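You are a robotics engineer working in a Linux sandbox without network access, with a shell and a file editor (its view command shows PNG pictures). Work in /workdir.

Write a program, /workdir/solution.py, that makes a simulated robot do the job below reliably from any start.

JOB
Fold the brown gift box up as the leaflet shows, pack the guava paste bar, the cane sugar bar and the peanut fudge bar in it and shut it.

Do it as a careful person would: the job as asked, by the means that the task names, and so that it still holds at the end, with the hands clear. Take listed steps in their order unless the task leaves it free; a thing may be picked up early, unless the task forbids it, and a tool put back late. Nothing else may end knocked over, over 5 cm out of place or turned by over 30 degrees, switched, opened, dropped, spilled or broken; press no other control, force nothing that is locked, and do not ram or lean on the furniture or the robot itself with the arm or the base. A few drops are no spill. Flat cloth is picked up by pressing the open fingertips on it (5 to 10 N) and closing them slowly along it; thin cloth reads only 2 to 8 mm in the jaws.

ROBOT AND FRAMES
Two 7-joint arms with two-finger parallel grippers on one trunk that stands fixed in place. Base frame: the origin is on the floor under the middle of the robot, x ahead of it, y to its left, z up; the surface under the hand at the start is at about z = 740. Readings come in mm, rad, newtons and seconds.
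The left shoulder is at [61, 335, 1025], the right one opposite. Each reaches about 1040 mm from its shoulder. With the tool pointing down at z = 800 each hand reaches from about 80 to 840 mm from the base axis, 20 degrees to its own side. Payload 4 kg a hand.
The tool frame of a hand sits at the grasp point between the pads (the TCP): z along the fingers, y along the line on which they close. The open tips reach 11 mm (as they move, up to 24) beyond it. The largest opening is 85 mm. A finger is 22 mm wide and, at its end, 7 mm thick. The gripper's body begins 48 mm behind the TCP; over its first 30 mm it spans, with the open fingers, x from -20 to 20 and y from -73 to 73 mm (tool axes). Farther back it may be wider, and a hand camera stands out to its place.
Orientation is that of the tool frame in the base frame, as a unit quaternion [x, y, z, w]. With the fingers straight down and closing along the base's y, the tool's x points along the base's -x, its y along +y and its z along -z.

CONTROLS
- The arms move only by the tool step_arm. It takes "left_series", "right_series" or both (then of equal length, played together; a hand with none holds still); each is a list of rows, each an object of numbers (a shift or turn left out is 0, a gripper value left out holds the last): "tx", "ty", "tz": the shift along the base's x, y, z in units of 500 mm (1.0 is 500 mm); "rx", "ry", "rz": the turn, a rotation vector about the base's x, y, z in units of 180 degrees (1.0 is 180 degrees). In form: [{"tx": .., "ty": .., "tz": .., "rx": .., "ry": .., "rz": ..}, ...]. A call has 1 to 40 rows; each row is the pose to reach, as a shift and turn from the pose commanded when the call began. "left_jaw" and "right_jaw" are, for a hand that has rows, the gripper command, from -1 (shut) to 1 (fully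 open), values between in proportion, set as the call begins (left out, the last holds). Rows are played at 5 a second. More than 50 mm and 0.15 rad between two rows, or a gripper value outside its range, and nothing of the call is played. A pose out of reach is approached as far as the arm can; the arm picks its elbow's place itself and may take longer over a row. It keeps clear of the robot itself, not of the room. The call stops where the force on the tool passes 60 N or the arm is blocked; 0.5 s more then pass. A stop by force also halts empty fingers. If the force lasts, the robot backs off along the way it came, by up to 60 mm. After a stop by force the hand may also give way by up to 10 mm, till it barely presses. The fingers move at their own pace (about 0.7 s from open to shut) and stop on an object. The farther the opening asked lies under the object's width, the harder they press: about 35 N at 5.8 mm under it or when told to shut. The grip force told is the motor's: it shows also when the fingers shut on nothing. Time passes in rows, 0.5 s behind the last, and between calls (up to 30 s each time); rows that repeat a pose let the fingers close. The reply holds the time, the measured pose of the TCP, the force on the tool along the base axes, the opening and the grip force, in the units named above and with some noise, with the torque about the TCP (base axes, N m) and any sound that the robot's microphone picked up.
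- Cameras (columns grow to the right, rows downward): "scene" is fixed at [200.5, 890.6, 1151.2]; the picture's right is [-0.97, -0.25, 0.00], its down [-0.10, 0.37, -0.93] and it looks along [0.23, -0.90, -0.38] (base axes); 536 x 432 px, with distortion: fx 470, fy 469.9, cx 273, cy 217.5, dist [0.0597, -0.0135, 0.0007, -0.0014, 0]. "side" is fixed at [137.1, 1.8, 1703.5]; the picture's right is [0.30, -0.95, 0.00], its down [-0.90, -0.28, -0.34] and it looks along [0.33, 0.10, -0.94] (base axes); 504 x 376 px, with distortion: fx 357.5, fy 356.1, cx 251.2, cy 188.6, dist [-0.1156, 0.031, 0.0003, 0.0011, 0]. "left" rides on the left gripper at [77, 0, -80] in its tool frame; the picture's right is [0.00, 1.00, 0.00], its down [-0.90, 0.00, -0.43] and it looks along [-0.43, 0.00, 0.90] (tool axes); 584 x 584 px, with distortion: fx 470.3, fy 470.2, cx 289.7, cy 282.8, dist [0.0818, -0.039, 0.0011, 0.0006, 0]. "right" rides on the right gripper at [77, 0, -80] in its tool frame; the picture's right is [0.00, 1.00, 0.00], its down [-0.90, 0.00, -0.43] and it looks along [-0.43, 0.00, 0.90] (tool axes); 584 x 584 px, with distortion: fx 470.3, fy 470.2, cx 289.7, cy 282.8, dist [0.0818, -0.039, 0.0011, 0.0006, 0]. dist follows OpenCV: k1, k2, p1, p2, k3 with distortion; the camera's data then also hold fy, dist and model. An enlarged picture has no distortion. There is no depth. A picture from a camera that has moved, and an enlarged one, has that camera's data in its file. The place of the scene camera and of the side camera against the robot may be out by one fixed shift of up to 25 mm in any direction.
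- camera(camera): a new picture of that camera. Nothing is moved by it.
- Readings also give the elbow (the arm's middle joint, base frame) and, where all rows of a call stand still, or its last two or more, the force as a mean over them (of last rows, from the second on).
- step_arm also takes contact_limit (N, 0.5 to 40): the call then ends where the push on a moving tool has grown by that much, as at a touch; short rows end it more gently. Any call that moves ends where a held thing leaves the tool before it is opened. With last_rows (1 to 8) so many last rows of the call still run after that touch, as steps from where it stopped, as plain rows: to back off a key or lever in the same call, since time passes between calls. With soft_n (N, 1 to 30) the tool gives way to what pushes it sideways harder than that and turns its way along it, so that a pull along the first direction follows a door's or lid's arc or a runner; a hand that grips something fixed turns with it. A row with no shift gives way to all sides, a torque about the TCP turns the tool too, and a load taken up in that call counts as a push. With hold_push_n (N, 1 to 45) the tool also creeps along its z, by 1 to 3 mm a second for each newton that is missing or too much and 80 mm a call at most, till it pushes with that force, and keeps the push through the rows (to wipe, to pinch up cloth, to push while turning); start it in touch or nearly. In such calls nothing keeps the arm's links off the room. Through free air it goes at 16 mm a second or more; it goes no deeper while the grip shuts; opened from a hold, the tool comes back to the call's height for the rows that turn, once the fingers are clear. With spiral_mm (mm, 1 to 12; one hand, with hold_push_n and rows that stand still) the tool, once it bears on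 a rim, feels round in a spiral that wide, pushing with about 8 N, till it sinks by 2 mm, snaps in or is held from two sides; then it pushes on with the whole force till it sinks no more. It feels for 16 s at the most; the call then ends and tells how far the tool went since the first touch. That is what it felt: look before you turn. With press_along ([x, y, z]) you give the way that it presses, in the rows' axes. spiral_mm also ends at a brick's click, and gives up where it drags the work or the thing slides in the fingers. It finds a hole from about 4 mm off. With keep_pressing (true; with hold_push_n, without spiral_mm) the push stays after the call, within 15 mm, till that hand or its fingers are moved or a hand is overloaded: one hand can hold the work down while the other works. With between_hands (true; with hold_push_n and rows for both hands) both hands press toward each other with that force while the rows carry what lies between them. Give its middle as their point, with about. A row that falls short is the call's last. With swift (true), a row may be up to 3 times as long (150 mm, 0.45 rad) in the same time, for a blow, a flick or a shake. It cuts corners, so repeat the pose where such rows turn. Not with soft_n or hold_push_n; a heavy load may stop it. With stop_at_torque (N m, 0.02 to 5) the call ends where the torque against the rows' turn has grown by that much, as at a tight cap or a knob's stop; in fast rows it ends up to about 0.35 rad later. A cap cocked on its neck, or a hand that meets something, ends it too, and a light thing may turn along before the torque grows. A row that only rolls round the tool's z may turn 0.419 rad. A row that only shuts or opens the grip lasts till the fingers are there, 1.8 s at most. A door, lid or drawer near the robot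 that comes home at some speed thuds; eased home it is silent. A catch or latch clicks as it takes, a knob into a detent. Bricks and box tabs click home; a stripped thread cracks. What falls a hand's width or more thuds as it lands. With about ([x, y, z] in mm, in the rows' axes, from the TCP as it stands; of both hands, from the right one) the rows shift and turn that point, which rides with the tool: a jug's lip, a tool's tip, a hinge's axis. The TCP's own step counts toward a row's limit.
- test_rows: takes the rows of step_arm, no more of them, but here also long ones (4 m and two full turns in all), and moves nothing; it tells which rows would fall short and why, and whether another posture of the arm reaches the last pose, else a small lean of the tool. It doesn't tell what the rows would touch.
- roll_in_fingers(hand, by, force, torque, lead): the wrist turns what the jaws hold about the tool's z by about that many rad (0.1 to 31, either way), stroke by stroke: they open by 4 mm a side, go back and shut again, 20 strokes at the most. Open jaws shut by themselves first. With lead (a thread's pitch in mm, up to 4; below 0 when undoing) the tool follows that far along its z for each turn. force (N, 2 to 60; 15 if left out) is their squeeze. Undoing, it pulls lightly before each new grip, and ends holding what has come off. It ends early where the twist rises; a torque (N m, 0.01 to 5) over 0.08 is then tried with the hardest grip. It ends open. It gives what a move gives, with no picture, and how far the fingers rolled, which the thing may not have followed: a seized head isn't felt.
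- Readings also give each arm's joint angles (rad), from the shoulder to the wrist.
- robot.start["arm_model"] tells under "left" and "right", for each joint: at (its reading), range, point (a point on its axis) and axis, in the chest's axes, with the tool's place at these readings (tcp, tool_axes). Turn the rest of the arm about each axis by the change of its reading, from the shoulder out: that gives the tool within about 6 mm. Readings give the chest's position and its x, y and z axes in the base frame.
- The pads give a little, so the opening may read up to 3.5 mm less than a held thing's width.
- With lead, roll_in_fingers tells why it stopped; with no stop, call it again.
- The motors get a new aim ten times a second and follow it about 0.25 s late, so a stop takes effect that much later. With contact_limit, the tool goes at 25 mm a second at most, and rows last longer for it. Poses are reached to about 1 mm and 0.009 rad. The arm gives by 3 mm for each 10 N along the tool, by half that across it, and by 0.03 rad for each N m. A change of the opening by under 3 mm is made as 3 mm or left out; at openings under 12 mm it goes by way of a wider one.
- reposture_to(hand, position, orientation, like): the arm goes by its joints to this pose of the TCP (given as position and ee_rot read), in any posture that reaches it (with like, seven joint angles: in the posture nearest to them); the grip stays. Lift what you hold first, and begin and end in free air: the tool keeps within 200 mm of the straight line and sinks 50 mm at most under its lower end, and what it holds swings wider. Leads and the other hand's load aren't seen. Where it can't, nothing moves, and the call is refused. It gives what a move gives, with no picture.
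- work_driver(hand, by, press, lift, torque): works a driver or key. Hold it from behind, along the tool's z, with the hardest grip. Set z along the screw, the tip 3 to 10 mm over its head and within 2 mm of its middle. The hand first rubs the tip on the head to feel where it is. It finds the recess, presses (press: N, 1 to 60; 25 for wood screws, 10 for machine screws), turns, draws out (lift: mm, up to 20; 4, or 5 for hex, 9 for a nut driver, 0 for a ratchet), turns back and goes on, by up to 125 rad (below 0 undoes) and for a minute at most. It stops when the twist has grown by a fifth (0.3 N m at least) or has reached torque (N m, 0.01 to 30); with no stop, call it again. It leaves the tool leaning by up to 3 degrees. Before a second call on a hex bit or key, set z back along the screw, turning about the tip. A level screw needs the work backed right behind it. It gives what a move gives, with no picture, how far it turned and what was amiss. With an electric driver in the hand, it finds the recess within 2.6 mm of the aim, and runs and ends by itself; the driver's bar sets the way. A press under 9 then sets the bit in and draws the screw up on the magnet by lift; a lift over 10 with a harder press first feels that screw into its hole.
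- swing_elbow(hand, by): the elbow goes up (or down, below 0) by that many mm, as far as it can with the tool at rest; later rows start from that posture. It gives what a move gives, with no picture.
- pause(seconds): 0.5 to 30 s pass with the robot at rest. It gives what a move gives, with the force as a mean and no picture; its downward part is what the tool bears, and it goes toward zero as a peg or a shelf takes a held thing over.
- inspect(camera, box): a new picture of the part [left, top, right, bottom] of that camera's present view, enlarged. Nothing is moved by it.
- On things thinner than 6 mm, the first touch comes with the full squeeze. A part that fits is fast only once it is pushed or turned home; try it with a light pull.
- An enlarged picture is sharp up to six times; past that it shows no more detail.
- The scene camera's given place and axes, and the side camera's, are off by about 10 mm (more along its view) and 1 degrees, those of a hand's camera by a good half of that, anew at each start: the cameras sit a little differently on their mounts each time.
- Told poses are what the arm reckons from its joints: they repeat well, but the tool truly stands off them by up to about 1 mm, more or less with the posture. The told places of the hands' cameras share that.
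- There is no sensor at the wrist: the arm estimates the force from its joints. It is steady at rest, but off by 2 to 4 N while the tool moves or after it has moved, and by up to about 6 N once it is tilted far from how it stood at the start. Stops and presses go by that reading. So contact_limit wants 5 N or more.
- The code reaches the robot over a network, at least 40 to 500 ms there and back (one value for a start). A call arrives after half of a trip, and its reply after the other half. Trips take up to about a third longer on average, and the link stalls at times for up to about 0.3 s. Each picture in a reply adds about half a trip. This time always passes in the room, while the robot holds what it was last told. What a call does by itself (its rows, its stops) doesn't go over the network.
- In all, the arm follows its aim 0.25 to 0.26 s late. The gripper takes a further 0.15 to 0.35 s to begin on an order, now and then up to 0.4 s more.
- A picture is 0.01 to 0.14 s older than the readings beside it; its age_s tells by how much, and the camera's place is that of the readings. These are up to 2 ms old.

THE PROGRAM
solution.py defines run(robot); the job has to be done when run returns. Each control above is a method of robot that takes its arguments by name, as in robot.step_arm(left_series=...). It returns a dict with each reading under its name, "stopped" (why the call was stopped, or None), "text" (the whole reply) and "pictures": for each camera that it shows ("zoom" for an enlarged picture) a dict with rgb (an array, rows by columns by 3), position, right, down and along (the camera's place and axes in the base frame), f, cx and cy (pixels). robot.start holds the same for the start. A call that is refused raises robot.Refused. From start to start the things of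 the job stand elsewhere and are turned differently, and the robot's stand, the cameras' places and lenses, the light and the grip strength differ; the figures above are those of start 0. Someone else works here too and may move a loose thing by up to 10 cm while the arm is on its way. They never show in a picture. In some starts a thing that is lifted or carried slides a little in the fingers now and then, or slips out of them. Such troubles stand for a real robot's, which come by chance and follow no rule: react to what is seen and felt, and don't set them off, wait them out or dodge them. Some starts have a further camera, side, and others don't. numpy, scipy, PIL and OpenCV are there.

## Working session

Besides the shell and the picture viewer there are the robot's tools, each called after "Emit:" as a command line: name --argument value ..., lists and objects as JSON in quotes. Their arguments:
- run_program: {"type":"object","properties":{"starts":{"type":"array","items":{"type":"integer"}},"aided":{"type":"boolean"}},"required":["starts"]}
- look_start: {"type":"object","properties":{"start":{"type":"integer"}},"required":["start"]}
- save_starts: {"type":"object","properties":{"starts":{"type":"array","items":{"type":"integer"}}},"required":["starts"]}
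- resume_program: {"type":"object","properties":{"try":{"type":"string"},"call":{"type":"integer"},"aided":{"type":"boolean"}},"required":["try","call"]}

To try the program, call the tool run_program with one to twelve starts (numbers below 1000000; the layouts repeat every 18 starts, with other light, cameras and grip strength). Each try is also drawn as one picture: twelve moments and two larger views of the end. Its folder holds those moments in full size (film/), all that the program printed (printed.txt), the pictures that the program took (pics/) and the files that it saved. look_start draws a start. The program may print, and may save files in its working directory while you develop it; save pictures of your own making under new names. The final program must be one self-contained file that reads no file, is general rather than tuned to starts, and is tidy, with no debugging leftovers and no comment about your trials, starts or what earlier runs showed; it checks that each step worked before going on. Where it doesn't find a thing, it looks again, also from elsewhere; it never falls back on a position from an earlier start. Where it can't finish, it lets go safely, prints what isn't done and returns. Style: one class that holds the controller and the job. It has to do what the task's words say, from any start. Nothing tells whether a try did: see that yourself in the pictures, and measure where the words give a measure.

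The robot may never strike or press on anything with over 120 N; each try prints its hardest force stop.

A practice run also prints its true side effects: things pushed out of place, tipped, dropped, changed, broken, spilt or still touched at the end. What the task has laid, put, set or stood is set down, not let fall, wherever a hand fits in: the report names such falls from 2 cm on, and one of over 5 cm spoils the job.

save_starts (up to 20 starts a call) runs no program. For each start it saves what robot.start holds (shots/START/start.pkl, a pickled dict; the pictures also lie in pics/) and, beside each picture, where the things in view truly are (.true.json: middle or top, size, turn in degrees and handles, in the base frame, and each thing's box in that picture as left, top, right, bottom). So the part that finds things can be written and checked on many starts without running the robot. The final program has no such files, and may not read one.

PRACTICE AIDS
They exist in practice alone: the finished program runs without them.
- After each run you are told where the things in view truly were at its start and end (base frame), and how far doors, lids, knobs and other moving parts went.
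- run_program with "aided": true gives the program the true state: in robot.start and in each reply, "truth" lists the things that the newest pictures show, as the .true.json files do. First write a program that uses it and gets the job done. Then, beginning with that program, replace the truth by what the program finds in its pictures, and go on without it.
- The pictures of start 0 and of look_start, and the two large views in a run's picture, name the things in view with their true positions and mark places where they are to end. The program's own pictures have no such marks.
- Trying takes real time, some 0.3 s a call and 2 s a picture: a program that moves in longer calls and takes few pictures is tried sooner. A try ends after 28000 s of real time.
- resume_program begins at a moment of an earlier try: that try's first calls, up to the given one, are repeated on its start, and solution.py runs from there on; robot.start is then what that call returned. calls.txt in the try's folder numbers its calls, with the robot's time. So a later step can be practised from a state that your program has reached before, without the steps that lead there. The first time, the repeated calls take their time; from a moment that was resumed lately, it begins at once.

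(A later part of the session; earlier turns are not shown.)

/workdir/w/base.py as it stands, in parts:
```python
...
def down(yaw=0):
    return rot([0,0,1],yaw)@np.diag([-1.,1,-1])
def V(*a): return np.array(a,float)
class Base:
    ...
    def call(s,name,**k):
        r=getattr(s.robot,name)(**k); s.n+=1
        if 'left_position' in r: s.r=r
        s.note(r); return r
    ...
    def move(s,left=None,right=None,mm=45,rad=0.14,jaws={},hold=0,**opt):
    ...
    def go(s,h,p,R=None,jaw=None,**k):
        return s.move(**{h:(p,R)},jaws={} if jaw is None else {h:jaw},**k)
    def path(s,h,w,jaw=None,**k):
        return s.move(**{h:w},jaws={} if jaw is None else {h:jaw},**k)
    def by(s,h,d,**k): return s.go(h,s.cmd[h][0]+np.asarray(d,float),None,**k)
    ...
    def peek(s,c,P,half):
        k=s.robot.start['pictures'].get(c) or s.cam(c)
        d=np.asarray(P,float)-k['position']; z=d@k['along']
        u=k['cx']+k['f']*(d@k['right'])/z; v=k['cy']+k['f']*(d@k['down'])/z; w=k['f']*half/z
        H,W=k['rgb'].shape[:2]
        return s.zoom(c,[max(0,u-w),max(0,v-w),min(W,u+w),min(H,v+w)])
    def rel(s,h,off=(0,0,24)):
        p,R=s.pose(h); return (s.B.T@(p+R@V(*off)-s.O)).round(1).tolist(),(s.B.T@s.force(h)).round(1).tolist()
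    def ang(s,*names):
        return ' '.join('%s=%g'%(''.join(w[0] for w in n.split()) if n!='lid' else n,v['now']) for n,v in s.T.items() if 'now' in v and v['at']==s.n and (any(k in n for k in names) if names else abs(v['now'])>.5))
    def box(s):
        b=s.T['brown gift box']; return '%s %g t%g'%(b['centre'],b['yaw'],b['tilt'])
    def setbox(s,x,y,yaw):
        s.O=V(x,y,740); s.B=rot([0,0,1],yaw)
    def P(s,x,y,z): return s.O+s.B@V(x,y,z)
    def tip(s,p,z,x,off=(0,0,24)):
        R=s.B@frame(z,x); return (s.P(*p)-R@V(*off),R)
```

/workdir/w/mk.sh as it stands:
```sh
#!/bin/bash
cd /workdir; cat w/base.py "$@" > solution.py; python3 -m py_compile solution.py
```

Emit:
run_program --starts '[8]' --aided true

```text
start 8: the program ran to its end; ended at 57 s after 48 calls; force stops 0; side effects: sweets box is still touched; picture: runs/005_start8/film.png
truly, at the start (base frame, mm): brown gift box middle [449.0, 46.0, 741.0], turned -91.0 degrees; guava paste bar middle [551.0, 311.0, 748.0], turned -66.0 degrees; brown gift box inside top [453.0, 46.0, 742.0], turned -91.0 degrees; cane sugar bar middle [671.0, 189.0, 750.0], turned 176.0 degrees; peanut fudge bar middle [488.0, -398.0, 748.0], turned 123.0 degrees; brown gift box right inner wall middle [447.0, -146.0, 741.0], turned to -0.0 degrees (shut 90.0, open 0.0); brown gift box right wall top middle [447.0, -112.0, 741.0], turned to -0.0 degrees (shut 90.0, open 0.0); brown gift box right outer wall middle [447.0, -77.0, 741.0], turned to -0.0 degrees (shut 90.0, open 0.0); brown gift box right back ear middle [534.0, -69.0, 741.0], turned to 0.0 degrees (shut 90.0, open 0.0); brown gift box left inner wall middle [451.0, 237.0, 741.0], turned to 0.0 degrees (shut 90.0,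 open 0.0); brown gift box right lid wing middle [624.0, -63.0, 741.0], turned to 0.0 degrees (shut 90.0, open 0.0); brown gift box left wall top middle [451.0, 203.0, 741.0], turned to 0.0 degrees (shut 90.0, open 0.0); brown gift box right front ear middle [361.0, -67.0, 741.0], turned to -0.0 degrees (shut 90.0, open 0.0); brown gift box left back ear middle [537.0, 158.0, 741.0], turned to 0.0 degrees (shut 90.0, open 0.0); brown gift box left outer wall middle [451.0, 169.0, 741.0], turned to 0.0 degrees (shut 90.0, open 0.0); brown gift box left lid wing middle [626.0, 150.0, 741.0], turned to -0.0 degrees (shut 90.0, open 0.0)
truly, at the end (base frame, mm): brown gift box middle [449.0, 49.0, 741.0], turned -91.0 degrees; guava paste bar middle [551.0, 311.0, 748.0], turned -66.0 degrees; brown gift box inside top [453.0, 49.0, 742.0], turned -91.0 degrees; cane sugar bar middle [672.0, 191.0, 750.0], turned 176.0 degrees; peanut fudge bar middle [488.0, -398.0, 748.0], turned 123.0 degrees; brown gift box right inner wall middle [446.0, -142.0, 742.0], turned to 0.0 degrees (shut 90.0, open 0.0); brown gift box left outer wall middle [451.0, 172.0, 741.0], turned to 0.0 degrees (shut 90.0, open 0.0); brown gift box front wall middle [361.0, 50.0, 741.0], turned to 0.0 degrees (shut 90.0, open 0.0); brown gift box back wall middle [537.0, 47.0, 741.0], turned to 0.0 degrees (shut 90.0, open 0.0); brown gift box right wall top middle [446.0, -109.0, 742.0], turned to 0.1 degrees (shut 90.0, open 0.0); brown gift box left front ear middle [365.0, 163.0, 741.0], turned to 0.0 degrees (shut 90.0, open 0.0); brown gift box left back ear middle [537.0, 160.0, 741.0], turned to 0.0 degrees (shut 90.0, open 0.0); brown gift box left wall top middle [452.0, 206.0, 741.0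], turned to -0.0 degrees (shut 90.0, open 0.0); brown gift box right outer wall middle [447.0, -74.0, 741.0], turned to 0.6 degrees (shut 90.0, open 0.0); brown gift box left inner wall middle [452.0, 240.0, 741.0], turned to -0.0 degrees (shut 90.0, open 0.0); brown gift box right back ear middle [533.0, -66.0, 741.0], turned to 0.0 degrees (shut 90.0, open 0.0)
truly, parts that move: brown gift box right inner wall turns from 90 (shut) to 0 (open) degrees: -0 at the start, -0 to -0 on the way, 0 at the end; brown gift box right wall top turns from 90 (shut) to 0 (open) degrees: -0 at the start, -0 to 0.1 on the way, 0.1 at the end; brown gift box right outer wall turns from 90 (shut) to 0 (open) degrees: -0 at the start, -0 to 0.9 on the way, 0.6 at the end; brown gift box right back ear turns from 90 (shut) to 0 (open) degrees: 0 at the start, 0 to 0 on the way, 0 at the end; brown gift box left inner wall turns from 90 (shut) to 0 (open) degrees: 0 at the start, 0 to 0 on the way, -0 at the end; brown gift box right lid wing turns from 90 (shut) to 0 (open) degrees: 0 at the start, 0 to 0 on the way, 0 at the end; brown gift box left wall top turns from 90 (shut) to 0 (open) degrees: 0 at the start, 0 to 0 on the way, -0 at the end; brown gift box right front ear turns from 90 (shut) to 0 (open) degrees: -0 at the start, -0 to -0 on the way, 0 at the end
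[3] press: L p=[449.7, 87.7, 763.7] e=[0.0, 0.1, 4.1] f=[-0.9, -0.1, 8.9] o=0.0 R p=[445.7, -194.6, 794.1] e=[-0.4, -0.3, 0.1] f=[0.4, -2.2, 0.9] o=0.0 | box [449.0, 46.0, 741.0] -91.0 t0
outer face down ([228.2, -1.2, -0.2], [0.2, -0.5, 0.6])
  in 4 [223.8, -0.0, -0.2] [2.5, 1.8, 2.3]  [449.0, 46.0, 741.0] -91 t0
  in 5 [223.0, -0.3, -0.2] [2.7, 0.1, 0.8]  [449.0, 46.0, 741.0] -91 t0
  in 6 [221.5, -0.9, -0.3] [2.6, 0.4, 0.2]  [449.0, 46.0, 741.0] -91 t0
  in 7 [221.2, -0.6, -0.3] [4.2, 0.1, 2.9]  [449.0, 46.0, 741.0] -91 t0
  in 8 [220.3, -0.2, 0.5] [3.3, 0.0, 1.9]  [449.0, 46.0, 741.0] -91 t0
  in 9 [220.1, -0.4, 1.2] [4.1, 0.9, 3.4]  [449.0, 46.0, 741.0] -91 t0
  up 2 [219.4, -0.1, 1.7] [1.4, 0.3, -0.3]  [449.0, 46.0, 741.0] -91 t0
  up 5 [218.7, -0.1, 5.1] [2.0, -0.1, -0.4]  [449.0, 46.0, 741.0] -91 t0
  up 10 [218.1, -0.3, 9.8] [1.6, 0.2, -0.3]  [449.0, 46.0, 741.0] -91 t0
  off 
inner face down ([228.0, 0.7, 0.2], [2.0, 1.8, 0.2])
  in 4 [224.6, 0.6, 0.1] [3.6, 1.6, 0.8]  [449.0, 46.0, 741.0] -91 t0
  in 5 [223.2, 1.0, 0.2] [4.1, 1.4, 2.5]  [449.0, 46.0, 741.0] -91 t0
  in 6 [221.7, 0.2, 0.3] [2.8, 3.5, 0.6]  [449.0, 46.0, 741.0] -91 t0
  in 7 [221.3, 0.4, 0.1] [3.9, 2.9, 1.6]  [449.0, 46.0, 741.0] -91 t0
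  in 8 [220.5, 0.5, 1.3] [3.9, 2.6, 2.4]  [449.0, 46.0, 741.0] -91 t0
  in 9 [220.2, 0.6, 1.5] [3.9, 2.3, 2.5]  [449.0, 46.0, 741.0] -91 t0
  up 2 [218.7, 1.0, 2.3] [1.3, 3.0, -0.1]  [449.0, 46.0, 741.0] -91 t0
  up 5 [218.7, 0.7, 5.2] [2.1, 3.1, -0.5]  [449.0, 46.0, 741.0] -91 t0
  up 10 [218.1, 0.5, 10.1] [1.9, 1.8, -0.5]  [449.0, 46.0, 741.0] -91 t0
  off 
side face down ([227.4, 1.0, -0.3], [0.8, 0.1, 0.3])
  in 4 [223.4, 0.3, 0.0] [0.9, 2.8, 2.8]  [449.0, 46.0, 741.0] -91 t0
  in 5 [223.6, -0.1, 0.0] [2.5, 1.5, 3.5]  [449.0, 46.0, 741.0] -91 t0
  in 6 [222.8, -0.4, -0.2] [2.8, 1.4, 3.4]  [449.0, 46.0, 741.0] -91 t0
  in 7 [221.9, -0.5, -0.0] [3.8, 1.1, 3.8]  [449.0, 46.0, 741.0] -91 t0
  in 8 [221.6, -0.5, -0.0] [4.0, 1.1, 4.1]  [449.0, 46.0, 741.0] -91 t0
  in 9 [220.0, -0.5, 0.1] [3.5, 1.2, 4.5]  [449.0, 48.0, 741.0] -91 t0
  up 2 [219.1, -0.2, 1.3] [2.2, 0.4, 0.4]  [449.0, 49.0, 741.0] -91 t0
  up 5 [219.1, -0.1, 4.1] [1.4, 1.4, -0.3] row=0.9 [449.0, 49.0, 741.0] -91 t0
  up 10 [218.0, -0.2, 9.7] [1.6, 0.7, -0.7] row=0.6 [449.0, 49.0, 741.0] -91 t0
  off row=0.6
```

```bash
cd /workdir
cat > w/e4.py <<'E'
def run(robot):
    s=Base(robot); s.setbox(449,45.7,-90.7)
    s.move(left=s.tip((-30,0,12),(0.5,0,-0.866),(0,-1,0)),right=s.tip((240,0,30),(0,0,-1),(-1,0,0),(11,0,24)),jaws={'left':0,'right':0},hold=2)
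    s.by('left',(0,0,-15),contact_limit=6,mm=2)
    s.by('left',(0,0,-11),mm=2,hold=1); print('press',*s.rel('left'))
    def trial(name,z,x,off,jaw):
        s.go('right',*s.tip((228,0,6),z,x,off))
        s.by('right',(0,0,-12),contact_limit=5,mm=1.5)
        print(name,'down',s.rel('right',off))
        p0=s.cmd['right'][0].copy()
        for d,z in ((6,0),(8,0),(9,0),(9.5,1),(10,2),(10.5,4),(11,7),(12,10),(14,16),(18,25),(24,35)):
            s.go('right',p0+s.B@V(-d,0,z),hold=1,mm=2); print('  in',d,z,*s.rel('right',off),*s.rel('left'),s.ang(),s.box())
        s.peek('scene',s.P(190,0,20),70)
        s.by('right',s.B@V(30,0,0)); s.by('right',(0,0,20)); print('  off',s.ang())
    trial('side face',(0,0,-1),(-1,0,0),(11,0,24),0)
E
w/mk.sh w/e4.py
```

```text
(no output)
```

Emit:
run_program --starts '[8]' --aided true

```text
start 8: the program ran to its end; ended at 27 s after 19 calls; force stops 0; side effects: sweets box is still touched; picture: runs/006_start8/film.png
truly, at the start (base frame, mm): brown gift box middle [449.0, 46.0, 741.0], turned -91.0 degrees; guava paste bar middle [551.0, 311.0, 748.0], turned -66.0 degrees; brown gift box inside top [453.0, 46.0, 742.0], turned -91.0 degrees; cane sugar bar middle [671.0, 189.0, 750.0], turned 176.0 degrees; peanut fudge bar middle [488.0, -398.0, 748.0], turned 123.0 degrees; brown gift box right inner wall middle [447.0, -146.0, 741.0], turned to -0.0 degrees (shut 90.0, open 0.0); brown gift box right wall top middle [447.0, -112.0, 741.0], turned to -0.0 degrees (shut 90.0, open 0.0); brown gift box right outer wall middle [447.0, -77.0, 741.0], turned to -0.0 degrees (shut 90.0, open 0.0); brown gift box right back ear middle [534.0, -69.0, 741.0], turned to 0.0 degrees (shut 90.0,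 open 0.0); brown gift box left inner wall middle [451.0, 237.0, 741.0], turned to 0.0 degrees (shut 90.0, open 0.0); brown gift box right lid wing middle [624.0, -63.0, 741.0], turned to 0.0 degrees (shut 90.0, open 0.0); brown gift box left wall top middle [451.0, 203.0, 741.0], turned to 0.0 degrees (shut 90.0, open 0.0); brown gift box right front ear middle [361.0, -67.0, 741.0], turned to -0.0 degrees (shut 90.0, open 0.0); brown gift box left back ear middle [537.0, 158.0, 741.0], turned to 0.0 degrees (shut 90.0, open 0.0); brown gift box left outer wall middle [451.0, 169.0, 741.0], turned to 0.0 degrees (shut 90.0, open 0.0); brown gift box left lid wing middle [626.0, 150.0, 741.0], turned to -0.0 degrees (shut 90.0, open 0.0)
truly, at the end (base frame, mm): brown gift box middle [449.0, 49.0, 741.0], turned -91.0 degrees; guava paste bar middle [551.0, 311.0, 748.0], turned -66.0 degrees; brown gift box inside top [453.0, 49.0, 742.0], turned -91.0 degrees; cane sugar bar middle [672.0, 191.0, 750.0], turned 175.0 degrees; peanut fudge bar middle [488.0, -398.0, 748.0], turned 123.0 degrees; brown gift box left outer wall middle [451.0, 172.0, 741.0], turned to 0.0 degrees (shut 90.0, open 0.0); brown gift box right inner wall middle [446.0, -142.0, 742.0], turned to 0.8 degrees (shut 90.0, open 0.0); brown gift box back wall middle [537.0, 47.0, 741.0], turned to 0.0 degrees (shut 90.0, open 0.0); brown gift box front wall middle [362.0, 51.0, 741.0], turned to 0.0 degrees (shut 90.0, open 0.0); brown gift box left back ear middle [538.0, 161.0, 741.0], turned to 0.0 degrees (shut 90.0, open 0.0); brown gift box left front ear middle [365.0, 164.0, 741.0], turned to 0.0 degrees (shut 90.0, open 0.0); brown gift box left wall top middle [452.0, 206.0, 741.0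], turned to -0.0 degrees (shut 90.0, open 0.0); brown gift box right wall top middle [446.0, -108.0, 741.0], turned to 0.7 degrees (shut 90.0, open 0.0); brown gift box right outer wall middle [447.0, -74.0, 741.0], turned to 0.0 degrees (shut 90.0, open 0.0); brown gift box left inner wall middle [453.0, 240.0, 741.0], turned to -0.0 degrees (shut 90.0, open 0.0); brown gift box right back ear middle [534.0, -66.0, 741.0], turned to 0.0 degrees (shut 90.0, open 0.0)
truly, parts that move: brown gift box right inner wall turns from 90 (shut) to 0 (open) degrees: -0 at the start, -0 to 2.2 on the way, 0.8 at the end; brown gift box right wall top turns from 90 (shut) to 0 (open) degrees: -0 at the start, -0 to 2.3 on the way, 0.7 at the end; brown gift box right outer wall turns from 90 (shut) to 0 (open) degrees: -0 at the start, -0 to 1.7 on the way, 0 at the end; brown gift box right back ear turns from 90 (shut) to 0 (open) degrees: 0 at the start, 0 to 0 on the way, 0 at the end; brown gift box left inner wall turns from 90 (shut) to 0 (open) degrees: 0 at the start, 0 to 0 on the way, -0 at the end; brown gift box right lid wing turns from 90 (shut) to 0 (open) degrees: 0 at the start, 0 to 0 on the way, 0 at the end; brown gift box left wall top turns from 90 (shut) to 0 (open) degrees: 0 at the start, 0 to 0 on the way, -0 at the end; brown gift box right front ear turns from 90 (shut) to 0 (open) degrees: -0 at the start, -0 to -0 on the way, 0 at the end
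press [-29.9, 0.7, 2.6] [-2.7, -3.7, 19.4]
side face down ([228.1, -0.4, -0.0], [1.6, -0.3, 1.2])
  in 6 0 [222.8, -0.1, -0.0] [1.9, -0.1, 0.2] [-30.3, 0.3, 3.6] [0.0, -1.1, 1.9]  [449.0, 46.0, 741.0] -91 t0
  in 8 0 [221.8, -0.2, -0.2] [4.2, 0.8, 1.3] [-30.4, 0.3, 3.6] [-0.2, -1.3, 2.0]  [449.0, 46.0, 741.0] -91 t0
  in 9 0 [221.3, -0.7, -0.2] [4.9, 0.8, 0.2] [-30.8, 0.3, 3.6] [-0.7, -1.5, 2.3]  [449.0, 46.0, 741.0] -91 t0
  in 9.5 1 [221.1, -0.7, 0.3] [4.8, 0.3, -0.3] [-30.6, 0.3, 3.7] [-1.1, -1.3, 2.3]  [449.0, 46.0, 741.0] -91 t0
  in 10 2 [220.3, -0.3, 0.7] [5.3, 1.2, -0.2] [-31.1, 0.5, 3.7] [-1.6, -1.4, 2.3]  [449.0, 47.0, 741.0] -91 t0
  in 10.5 4 [220.0, -0.8, 2.8] [5.2, -0.6, -1.5] [-31.2, 0.5, 3.7] [-1.8, -1.2, 2.4] row=1.2 [449.0, 48.0, 741.0] -91 t0
  in 11 7 [220.0, -1.0, 5.8] [5.4, -1.1, -0.2] [-31.2, 0.5, 3.7] [-1.6, -1.2, 2.4] riw=0.9 rwt=1.1 row=1.5 [449.0, 48.0, 741.0] -91 t0
  in 12 10 [218.8, -1.0, 8.9] [4.7, -1.0, 0.3] [-31.2, 0.6, 3.7] [-1.7, -1.0, 2.2] riw=2.2 rwt=2.3 row=1.7 [449.0, 49.0, 741.0] -91 t0
  in 14 16 [214.2, -0.4, 15.2] [1.5, 0.3, -0.4] [-30.9, 0.7, 3.7] [-1.2, -1.1, 1.9] riw=0.8 rwt=0.7 [449.0, 49.0, 741.0] -91 t0
  in 18 25 [210.3, -0.4, 24.4] [2.8, -0.6, 0.5] [-30.8, 0.7, 3.7] [-1.4, -0.8, 2.3] riw=0.8 rwt=0.7 [449.0, 49.0, 741.0] -91 t0
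  in 24 35 [204.3, -0.2, 35.1] [2.4, 2.0, -0.9] [-30.8, 0.7, 3.7] [-1.1, -1.0, 2.1] riw=0.8 rwt=0.7 [449.0, 49.0, 741.0] -91 t0
  off riw=0.8 rwt=0.7
```

```bash
cd /workdir
cat > w/e5.py <<'E'
def run(robot):
    s=Base(robot); s.setbox(449,45.7,-90.7)
    s.move(left=s.tip((-30,0,12),(0.5,0,-0.866),(0,-1,0)),right=s.tip((240,0,30),(0,0,-1),(-1,0,0),(11,0,24)),jaws={'left':0,'right':0},hold=2)
    s.by('left',(0,0,-15),contact_limit=6,mm=2)
    s.go('left',*s.cmd['left'],hold=4,hold_push_n=20,keep_pressing=True,press_along=[0,0,-1]); print('press',*s.rel('left'),s.box())
    def trial(name,z,x,off,jaw):
        s.go('right',*s.tip((228,0,6),z,x,off))
        s.by('right',(0,0,-12),contact_limit=5,mm=1.5)
        print(name,'down',s.rel('right',off))
        p0=s.cmd['right'][0].copy()
        for d,z in ((6,0),(9,0),(10,2),(11,7),(13,12),(16,18),(20,25),(26,35),(36,50),(50,65)):
            s.go('right',p0+s.B@V(-d,0,z),hold=1,mm=2); print('  in',d,z,*s.rel('right',off),*s.rel('left'),s.ang(),s.box())
        s.peek('scene',s.P(170,0,30),80)
        s.by('right',s.B@V(30,0,0)); s.by('right',(0,0,20)); print('  off',s.ang())
        s.call('pause',seconds=5);print('  off',s.ang())
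    trial('side face',(0,0,-1),(-1,0,0),(11,0,24),0)
E
w/mk.sh w/e5.py
```

```text
(no output)
```

Emit:
run_program --starts '[8]' --aided true

```text
start 8: the program ran to its end; ended at 36 s after 19 calls; force stops 0; side effects: sweets box is still touched; picture: runs/007_start8/film.png
truly, at the start (base frame, mm): brown gift box middle [449.0, 46.0, 741.0], turned -91.0 degrees; guava paste bar middle [551.0, 311.0, 748.0], turned -66.0 degrees; brown gift box inside top [453.0, 46.0, 742.0], turned -91.0 degrees; cane sugar bar middle [671.0, 189.0, 750.0], turned 176.0 degrees; peanut fudge bar middle [488.0, -398.0, 748.0], turned 123.0 degrees; brown gift box right inner wall middle [447.0, -146.0, 741.0], turned to -0.0 degrees (shut 90.0, open 0.0); brown gift box right wall top middle [447.0, -112.0, 741.0], turned to -0.0 degrees (shut 90.0, open 0.0); brown gift box right outer wall middle [447.0, -77.0, 741.0], turned to -0.0 degrees (shut 90.0, open 0.0); brown gift box right back ear middle [534.0, -69.0, 741.0], turned to 0.0 degrees (shut 90.0, open 0.0); brown gift box left inner wall middle [451.0, 237.0, 741.0], turned to 0.0 degrees (shut 90.0, open 0.0); brown gift box right lid wing middle [624.0, -63.0, 741.0], turned to 0.0 degrees (shut 90.0, open 0.0); brown gift box left wall top middle [451.0, 203.0, 741.0], turned to 0.0 degrees (shut 90.0, open 0.0); brown gift box right front ear middle [361.0, -67.0, 741.0], turned to -0.0 degrees (shut 90.0, open 0.0); brown gift box left back ear middle [537.0, 158.0, 741.0], turned to 0.0 degrees (shut 90.0, open 0.0); brown gift box left outer wall middle [451.0, 169.0, 741.0], turned to 0.0 degrees (shut 90.0, open 0.0); brown gift box left lid wing middle [626.0, 150.0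, 741.0], turned to -0.0 degrees (shut 90.0, open 0.0)
truly, at the end (base frame, mm): brown gift box middle [450.0, 47.0, 741.0], turned -91.0 degrees; guava paste bar middle [551.0, 311.0, 748.0], turned -66.0 degrees; brown gift box inside top [454.0, 47.0, 742.0], turned -91.0 degrees; cane sugar bar middle [672.0, 190.0, 750.0], turned 176.0 degrees; peanut fudge bar middle [488.0, -398.0, 748.0], turned 123.0 degrees; brown gift box left outer wall middle [451.0, 170.0, 741.0], turned to 0.0 degrees (shut 90.0, open 0.0); brown gift box back wall middle [538.0, 46.0, 741.0], turned to 0.0 degrees (shut 90.0, open 0.0); brown gift box right inner wall middle [447.0, -141.0, 754.0], turned to 24.6 degrees (shut 90.0, open 0.0); brown gift box front wall middle [362.0, 48.0, 741.0], turned to 0.0 degrees (shut 90.0, open 0.0); brown gift box left back ear middle [538.0, 159.0, 741.0], turned to 0.0 degrees (shut 90.0, open 0.0); brown gift box left front ear middle [365.0, 162.0, 741.0], turned to 0.0 degrees (shut 90.0, open 0.0); brown gift box left wall top middle [452.0, 204.0, 741.0], turned to -0.0 degrees (shut 90.0, open 0.0); brown gift box right wall top middle [448.0, -110.0, 741.0], turned to -0.2 degrees (shut 90.0, open 0.0); brown gift box right outer wall middle [448.0, -76.0, 741.0], turned to 0.1 degrees (shut 90.0, open 0.0); brown gift box left inner wall middle [452.0, 238.0, 741.0], turned to 0.0 degrees (shut 90.0, open 0.0); brown gift box right front ear middle [362.0, -65.0, 741.0], turned to 0.0 degrees (shut 90.0, open 0.0)
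truly, parts that move: brown gift box right inner wall turns from 90 (shut) to 0 (open) degrees: -0 at the start, -0 to 53.6 on the way, 24.6 at the end; brown gift box right wall top turns from 90 (shut) to 0 (open) degrees: -0 at the start, -0.2 to 12.6 on the way, -0.2 at the end; brown gift box right outer wall turns from 90 (shut) to 0 (open) degrees: -0 at the start, -0 to 5.4 on the way, 0.1 at the end; brown gift box right back ear turns from 90 (shut) to 0 (open) degrees: 0 at the start, 0 to 0 on the way, 0 at the end; brown gift box left inner wall turns from 90 (shut) to 0 (open) degrees: 0 at the start, 0 to 0 on the way, 0 at the end; brown gift box right lid wing turns from 90 (shut) to 0 (open) degrees: 0 at the start, 0 to 0 on the way, 0 at the end; brown gift box left wall top turns from 90 (shut) to 0 (open) degrees: 0 at the start, 0 to 0 on the way, -0 at the end; brown gift box right front ear turns from 90 (shut) to 0 (open) degrees: -0 at the start, -0 to -0 on the way, 0 at the end
press [-29.9, 0.5, 2.4] [-3.8, -4.8, 20.7] [449.0, 46.0, 741.0] -91 t0
side face down ([228.7, -1.3, -0.0], [2.1, -1.0, -0.4])
  in 6 0 [222.3, -0.9, 0.1] [3.3, 0.3, -0.2] [-29.9, 0.6, 2.4] [-3.8, -4.7, 20.6]  [449.0, 45.0, 741.0] -91 t0
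  in 9 0 [222.0, -0.8, -0.1] [7.3, -0.6, 0.6] [-29.9, 0.6, 2.4] [-4.0, -4.6, 20.4]  [449.0, 45.0, 741.0] -91 t0
  in 10 2 [222.0, -0.9, 0.6] [9.3, 0.7, -0.3] [-29.9, 0.6, 2.4] [-4.0, -4.9, 20.5]  [449.0, 45.0, 741.0] -91 t0
  in 11 7 [221.8, -1.1, 6.1] [8.5, 0.8, -0.4] [-29.9, 0.6, 2.4] [-3.8, -5.0, 20.5] riw=1.6 rwt=1.7 row=1.1 [449.0, 46.0, 741.0] -91 t0
  in 13 12 [221.1, -1.0, 10.9] [10.3, -0.3, 0.5] [-29.9, 0.6, 2.4] [-4.0, -4.7, 20.6] riw=5.2 rwt=4.7 [449.0, 46.0, 741.0] -91 t0
  in 16 18 [219.5, -1.0, 17.7] [9.9, 2.0, 2.0] [-29.9, 0.6, 2.4] [-3.9, -4.8, 20.5] riw=8.7 rwt=7.4 [449.0, 46.0, 741.0] -91 t0
  in 20 25 [217.1, -1.1, 25.0] [13.6, -0.2, 5.0] [-29.9, 0.7, 2.4] [-4.2, -4.8, 20.5] riw=13.1 rwt=10 [449.0, 46.0, 741.0] -91 t0
  in 26 35 [208.2, -0.3, 36.7] [11.7, 0.0, 6.8] [-30.9, 1.2, 2.2] [-4.0, -1.7, 19.1] riw=24.4 rwt=12.6 [450.0, 47.0, 741.0] -91 t0
  in 36 50 [193.6, -0.4, 50.9] [5.2, 0.7, 2.6] [-30.9, 1.3, 2.2] [-3.9, -1.5, 18.9] riw=45 rwt=10.9 [450.0, 47.0, 741.0] -91 t0
  in 50 65 [178.2, -0.4, 65.2] [2.7, 1.0, 1.1] [-30.9, 1.4, 2.2] [-3.7, -1.7, 18.8] riw=53.6 rwt=12.4 row=5.4 [450.0, 47.0, 741.0] -91 t0
  off riw=24.6
  off riw=24.6
```

```bash
cd /workdir
cat > w/e6.py <<'E'
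def run(robot):
    s=Base(robot); s.setbox(449,45.7,-90.7)
    z,x,off=(0,0,-1),(0,-1,0),(-11,0,24)
    s.move(left=s.tip((-50,35,12),(0.6,-0.1,-0.8),(0,-1,0)),right=s.tip((50,-126,20),z,x,off),jaws={'left':0,'right':0},hold=2)
    s.by('left',(0,0,-15),contact_limit=6,mm=2)
    s.go('left',*s.cmd['left'],hold=4,hold_push_n=20,keep_pressing=True,press_along=[0,0,-1]); print('press',*s.rel('left'),s.box())
    s.peek('side',s.P(0,-80,20),100)
    s.go('right',*s.tip((50,-126,0),z,x,off),hold=1)
    s.go('right',*s.tip((50,-116.5,0),z,x,off),hold=1,mm=3); print(*s.rel('right',off))
    def at(a,r,dz=0): return s.tip((50,-56-r*np.cos(np.radians(a)),1+r*np.sin(np.radians(a))+dz),z,x,off)
    s.path('right',[at(a,60.5,-1.5) for a in range(2,32,2)],mm=5,hold=1); print(30,*s.rel('right',off),s.ang())
    s.path('right',[at(a,60.5,-1.5-(a-30)/6) for a in range(34,62,4)],mm=5,hold=1); print(60,*s.rel('right',off),s.ang())
    s.go('right',*at(30,70),hold=2);print('  back',s.ang())
    for top in (75,90,105,120,135,150,165):
        s.path('right',[at(a,45) for a in range(45,top+1,5)],hold=1); print(top,*s.rel('right',off),s.ang(),s.box())
        if top in(120,165): s.peek('scene',s.P(0,-50,30),100); s.peek('side',s.P(0,-80,20),100)
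        s.path('right',[at(a,45) for a in range(top,29,-10)],hold=2); print('  back',s.ang())
    s.call('pause',seconds=20);print('  20s',s.ang())
    s.call('pause',seconds=30);print('  50s',s.ang())
E
w/mk.sh w/e6.py
```

```text
(no output)
```

Emit:
run_program --starts '[8]' --aided true

```text
start 8: the program ran to its end; ended at 117 s after 29 calls; force stops 0; side effects: sweets box is still touched; picture: runs/008_start8/film.png
truly, at the start (base frame, mm): brown gift box middle [449.0, 46.0, 741.0], turned -91.0 degrees; guava paste bar middle [551.0, 311.0, 748.0], turned -66.0 degrees; brown gift box inside top [453.0, 46.0, 742.0], turned -91.0 degrees; cane sugar bar middle [671.0, 189.0, 750.0], turned 176.0 degrees; peanut fudge bar middle [488.0, -398.0, 748.0], turned 123.0 degrees; brown gift box right inner wall middle [447.0, -146.0, 741.0], turned to -0.0 degrees (shut 90.0, open 0.0); brown gift box right wall top middle [447.0, -112.0, 741.0], turned to -0.0 degrees (shut 90.0, open 0.0); brown gift box right outer wall middle [447.0, -77.0, 741.0], turned to -0.0 degrees (shut 90.0, open 0.0); brown gift box right back ear middle [534.0, -69.0, 741.0], turned to 0.0 degrees (shut 90.0, open 0.0); brown gift box left inner wall middle [451.0, 237.0, 741.0], turned to 0.0 degrees (shut 90.0, open 0.0); brown gift box right lid wing middle [624.0, -63.0, 741.0], turned to 0.0 degrees (shut 90.0, open 0.0); brown gift box left wall top middle [451.0, 203.0, 741.0], turned to 0.0 degrees (shut 90.0, open 0.0); brown gift box right front ear middle [361.0, -67.0, 741.0], turned to -0.0 degrees (shut 90.0, open 0.0); brown gift box left back ear middle [537.0, 158.0, 741.0], turned to 0.0 degrees (shut 90.0, open 0.0); brown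 gift box left outer wall middle [451.0, 169.0, 741.0], turned to 0.0 degrees (shut 90.0, open 0.0); brown gift box left lid wing middle [626.0, 150.0, 741.0], turned to -0.0 degrees (shut 90.0, open 0.0)
truly, at the end (base frame, mm): brown gift box middle [451.0, 44.0, 741.0], turned -90.0 degrees; guava paste bar middle [551.0, 311.0, 748.0], turned -66.0 degrees; brown gift box inside top [455.0, 44.0, 742.0], turned -90.0 degrees; cane sugar bar middle [672.0, 189.0, 750.0], turned 177.0 degrees; peanut fudge bar middle [488.0, -398.0, 748.0], turned 123.0 degrees; brown gift box left back ear middle [539.0, 157.0, 741.0], turned to 0.0 degrees (shut 90.0, open 0.0); brown gift box front wall middle [364.0, 45.0, 742.0], turned to 1.1 degrees (shut 90.0, open 0.0); brown gift box left outer wall middle [452.0, 167.0, 741.0], turned to 0.0 degrees (shut 90.0, open 0.0); brown gift box right front ear middle [364.0, -68.0, 742.0], turned to 0.0 degrees (shut 90.0, open 0.0); brown gift box back wall middle [539.0, 44.0, 741.0], turned to 0.0 degrees (shut 90.0, open 0.0); brown gift box left wall top middle [453.0, 202.0, 741.0], turned to -0.0 degrees (shut 90.0, open 0.0); brown gift box left inner wall middle [453.0, 236.0, 741.0], turned to -0.0 degrees (shut 90.0, open 0.0); brown gift box left front ear middle [366.0, 158.0, 742.0], turned to -0.0 degrees (shut 90.0, open 0.0); brown gift box right outer wall middle [450.0, -79.0, 741.0], turned to -0.0 degrees (shut 90.0, open 0.0); brown gift box left lid wing middle [628.0, 149.0, 741.0], turned to -0.0 degrees (shut 90.0, open 0.0); brown gift box lid middle [626.0, 43.0, 741.0], turned to -0.0 degrees (shut 90.0, open 0.0)
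truly, parts that move: brown gift box right inner wall turns from 90 (shut) to 0 (open) degrees: -0 at the start, -0 to -0 on the way, -0 at the end; brown gift box right wall top turns from 90 (shut) to 0 (open) degrees: -0 at the start, -0 to -0 on the way, -0 at the end; brown gift box right outer wall turns from 90 (shut) to 0 (open) degrees: -0 at the start, -0 to -0 on the way, -0 at the end; brown gift box right back ear turns from 90 (shut) to 0 (open) degrees: 0 at the start, 0 to 0 on the way, 0 at the end; brown gift box left inner wall turns from 90 (shut) to 0 (open) degrees: 0 at the start, 0 to 0 on the way, -0 at the end; brown gift box right lid wing turns from 90 (shut) to 0 (open) degrees: 0 at the start, 0 to 0 on the way, 0 at the end; brown gift box left wall top turns from 90 (shut) to 0 (open) degrees: 0 at the start, 0 to 0 on the way, -0 at the end; brown gift box right front ear turns from 90 (shut) to 0 (open) degrees: -0 at the start, -0 to -0 on the way, 0 at the end
press [-50.2, 35.5, 4.0] [-2.6, -4.6, 20.9] [449.0, 45.0, 741.0] -91 t0
[50.9, -118.6, -0.2] [3.3, -2.5, 0.6]
30 [50.8, -109.0, 30.5] [1.0, 0.8, 0.9] fw=1.2
60 [49.9, -88.6, 46.5] [2.0, 0.5, -0.3] fw=1.2
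  back fw=1.2
75 [50.3, -68.1, 45.0] [1.2, 1.0, 0.6] fw=1.2 [450.0, 45.0, 741.0] -90 t0
  back fw=1.2
90 [50.5, -57.0, 45.9] [2.6, -0.6, 1.2] fw=1.2 [450.0, 45.0, 741.0] -90 t0
  back fw=1.2
105 [50.7, -45.3, 44.6] [1.6, 0.8, 0.1] fw=1.2 [450.0, 45.0, 741.0] -90 t0
  back fw=1.2
120 [50.6, -33.7, 40.4] [1.9, -0.3, 0.7] fw=1.2 [451.0, 45.0, 741.0] -90 t0
  back fw=1.2
135 [50.7, -24.5, 32.6] [0.5, 0.1, 0.9] fw=1.2 [451.0, 45.0, 741.0] -90 t0
  back fw=1.2
150 [50.3, -18.0, 23.4] [1.2, 0.7, 1.1] fw=1.2 [451.0, 45.0, 741.0] -90 t0
  back fw=1.2
165 [50.1, -12.9, 13.1] [2.1, -0.5, -0.1] fw=1.2 [451.0, 45.0, 741.0] -90 t0
  back fw=1.2
  20s fw=1.2
  50s fw=1.1
```

```bash
cd /workdir; python3 - <<'E'
s=open('/workdir/w/e6.py').read()
s=s.replace("""    s.go('right',*s.tip((50,-116.5,0),z,x,off),hold=1,mm=3); print(*s.rel('right',off))
""","""    s.go('right',*s.tip((50,-110,0),z,x,off),mm=1.5,contact_limit=6); print(*s.rel('right',off))
    e=s.rel('right',off)[0][1]; s.O=s.P(0,e+119.3,0)
    s.go('right',*s.tip((50,-115.5,0),z,x,off),hold=1,mm=3); print(*s.rel('right',off))
""")
s=s.replace("""    s.path('right',[at(a,60.5,-1.5) for a in range(2,32,2)],mm=5,hold=1); print(30,*s.rel('right',off),s.ang())
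""","""    for a in (3,6,10,15,20,30):
        s.path('right',[at(a,59.5,-1.5)],mm=3,hold=1); print(a,*s.rel('right',off),s.ang(),s.box())
""")
open('/workdir/w/e6.py','w').write(s)
E
w/mk.sh w/e6.py
```

```text
(no output)
```

Emit:
run_program --starts '[8]' --aided true

```text
start 8: the program ran to its end; ended at 123 s after 35 calls; force stops 0; side effects: sweets box is still touched; picture: runs/009_start8/film.png
truly, at the start (base frame, mm): brown gift box middle [449.0, 46.0, 741.0], turned -91.0 degrees; guava paste bar middle [551.0, 311.0, 748.0], turned -66.0 degrees; brown gift box inside top [453.0, 46.0, 742.0], turned -91.0 degrees; cane sugar bar middle [671.0, 189.0, 750.0], turned 176.0 degrees; peanut fudge bar middle [488.0, -398.0, 748.0], turned 123.0 degrees; brown gift box right inner wall middle [447.0, -146.0, 741.0], turned to -0.0 degrees (shut 90.0, open 0.0); brown gift box right wall top middle [447.0, -112.0, 741.0], turned to -0.0 degrees (shut 90.0, open 0.0); brown gift box right outer wall middle [447.0, -77.0, 741.0], turned to -0.0 degrees (shut 90.0, open 0.0); brown gift box right back ear middle [534.0, -69.0, 741.0], turned to 0.0 degrees (shut 90.0, open 0.0); brown gift box left inner wall middle [451.0, 237.0, 741.0], turned to 0.0 degrees (shut 90.0, open 0.0); brown gift box right lid wing middle [624.0, -63.0, 741.0], turned to 0.0 degrees (shut 90.0, open 0.0); brown gift box left wall top middle [451.0, 203.0, 741.0], turned to 0.0 degrees (shut 90.0, open 0.0); brown gift box right front ear middle [361.0, -67.0, 741.0], turned to -0.0 degrees (shut 90.0, open 0.0); brown gift box left back ear middle [537.0, 158.0, 741.0], turned to 0.0 degrees (shut 90.0, open 0.0); brown gift box left outer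 wall middle [451.0, 169.0, 741.0], turned to 0.0 degrees (shut 90.0, open 0.0); brown gift box left lid wing middle [626.0, 150.0, 741.0], turned to -0.0 degrees (shut 90.0, open 0.0)
truly, at the end (base frame, mm): brown gift box middle [453.0, 44.0, 741.0], turned -89.0 degrees; guava paste bar middle [551.0, 311.0, 748.0], turned -66.0 degrees; brown gift box inside top [457.0, 44.0, 742.0], turned -89.0 degrees; cane sugar bar middle [672.0, 192.0, 750.0], turned 174.0 degrees; peanut fudge bar middle [488.0, -398.0, 748.0], turned 123.0 degrees; brown gift box front wall middle [366.0, 43.0, 741.0], turned to 0.9 degrees (shut 90.0, open 0.0); brown gift box left back ear middle [538.0, 158.0, 741.0], turned to 0.0 degrees (shut 90.0, open 0.0); brown gift box left outer wall middle [452.0, 167.0, 741.0], turned to 0.0 degrees (shut 90.0, open 0.0); brown gift box back wall middle [541.0, 45.0, 741.0], turned to 0.0 degrees (shut 90.0, open 0.0); brown gift box right front ear middle [368.0, -70.0, 741.0], turned to 0.0 degrees (shut 90.0, open 0.0); brown gift box left wall top middle [451.0, 201.0, 741.0], turned to -0.0 degrees (shut 90.0, open 0.0); brown gift box left inner wall middle [451.0, 235.0, 741.0], turned to -0.0 degrees (shut 90.0, open 0.0); brown gift box left front ear middle [365.0, 156.0, 741.0], turned to -0.0 degrees (shut 90.0, open 0.0); brown gift box right outer wall middle [455.0, -79.0, 741.0], turned to -0.0 degrees (shut 90.0, open 0.0); brown gift box left lid wing middle [628.0, 153.0, 741.0], turned to -0.0 degrees (shut 90.0, open 0.0); brown gift box lid middle [628.0, 46.0, 741.0], turned to -0.0 degrees (shut 90.0, open 0.0)
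truly, parts that move: brown gift box right inner wall turns from 90 (shut) to 0 (open) degrees: -0 at the start, -0 to -0 on the way, -0 at the end; brown gift box right wall top turns from 90 (shut) to 0 (open) degrees: -0 at the start, -0 to -0 on the way, -0 at the end; brown gift box right outer wall turns from 90 (shut) to 0 (open) degrees: -0 at the start, -0 to -0 on the way, -0 at the end; brown gift box right back ear turns from 90 (shut) to 0 (open) degrees: 0 at the start, 0 to 0 on the way, 0 at the end; brown gift box left inner wall turns from 90 (shut) to 0 (open) degrees: 0 at the start, 0 to 0 on the way, -0 at the end; brown gift box right lid wing turns from 90 (shut) to 0 (open) degrees: 0 at the start, 0 to 0 on the way, 0 at the end; brown gift box left wall top turns from 90 (shut) to 0 (open) degrees: 0 at the start, 0 to 0 on the way, -0 at the end; brown gift box right front ear turns from 90 (shut) to 0 (open) degrees: -0 at the start, -0 to -0 on the way, 0 at the end
press [-49.8, 35.8, 3.9] [-2.5, -4.3, 21.3] [449.0, 45.0, 741.0] -91 t0
[51.2, -116.2, 0.4] [1.5, -0.9, -0.9]
[50.2, -118.8, -0.1] [3.1, -4.7, 1.2]
3 [50.3, -118.3, 1.7] [3.4, -4.6, 0.4] fw=1.5 [452.0, 44.0, 741.0] -89 t0
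6 [50.0, -118.0, 4.4] [3.1, -4.8, 0.8] fw=4 [453.0, 44.0, 741.0] -89 t0
10 [49.3, -114.6, 9.6] [2.0, -0.3, 0.0] fw=0.9 [453.0, 44.0, 741.0] -89 t0
15 [49.0, -113.8, 14.6] [2.0, 0.4, -0.1] fw=0.9 [453.0, 44.0, 741.0] -89 t0
20 [49.1, -112.1, 19.7] [3.3, -0.6, -1.3] fw=0.9 [453.0, 44.0, 741.0] -89 t0
30 [49.6, -108.0, 29.2] [2.7, 1.0, 0.0] fw=0.9 [453.0, 44.0, 741.0] -89 t0
60 [49.7, -88.0, 46.5] [1.4, -0.3, -0.2] fw=0.9
  back fw=0.9
75 [49.1, -68.1, 44.4] [1.5, -0.1, -1.0] fw=0.9 [453.0, 44.0, 741.0] -89 t0
  back fw=0.9
90 [49.3, -55.9, 46.1] [1.6, 0.9, -0.1] fw=0.9 [453.0, 44.0, 741.0] -89 t0
  back fw=0.9
105 [49.5, -44.5, 44.3] [1.7, -0.1, 0.8] fw=0.9 [453.0, 44.0, 741.0] -89 t0
  back fw=0.9
120 [49.3, -33.5, 40.0] [1.7, 0.6, -0.3] fw=0.9 [453.0, 44.0, 741.0] -89 t0
  back fw=0.9
135 [49.1, -24.4, 33.0] [1.2, -1.6, 1.4] fw=0.9 [453.0, 44.0, 741.0] -89 t0
  back fw=0.9
150 [49.2, -17.6, 24.0] [1.6, 0.9, 0.2] fw=0.9 [453.0, 44.0, 741.0] -89 t0
  back fw=0.9
165 [49.4, -13.0, 12.9] [2.5, 0.7, 1.8] fw=0.9 [453.0, 44.0, 741.0] -89 t0
  back fw=0.9
  20s fw=0.9
  50s fw=0.9
```

```bash
cd /workdir
python3 - <<'E'
s=open('/workdir/w/e6.py').read()
s=s.replace("s.tip((-50,35,12),(0.6,-0.1,-0.8),(0,-1,0))","s.tip((25,40,12),(0.5,-0.3,-0.8),(-1,0,0) if 0 else (1,0,0))")
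s=s.replace("tip((50,","tip((25,")
s=s.replace("z,x,off=(0,0,-1)","z,x,off=(0,0,-1)").replace("s.tip((25,40,12),(0.5,-0.3,-0.8),(-1,0,0) if 0 else (1,0,0))","s.tip((25,42,12),(0.45,-0.45,-0.77),(0,-1,0))")
s=s.replace("    s.call('pause',seconds=30);print('  50s',s.ang())\n","")
s=s.replace("    s.path('right',[at(a,60.5,-1.5-(a-30)/6)","    if s.T['front wall']['now']<15: return\n    s.path('right',[at(a,60.5,-1.5-(a-30)/6)")
open('/workdir/w/e6.py','w').write(s)
E
sed -i 's/s.tip((25,42,12),(0.45,-0.45,-0.77),(0,-1,0))/s.tip((25,42,12),(0.45,-0.45,-0.77),(-1,1,0))/' w/e6.py
python3 - <<'E'
s=open('/workdir/w/e6.py').read()
s=s.replace("    s.move(left=s.tip((25,42,12)","    s.go('left',V(520,250,950),down(110)); s.go('left',V(520,200,900),down(225))\n    s.move(left=s.tip((25,42,12)")
open('/workdir/w/e6.py','w').write(s)
E
w/mk.sh w/e6.py
```

```text
(no output)
```

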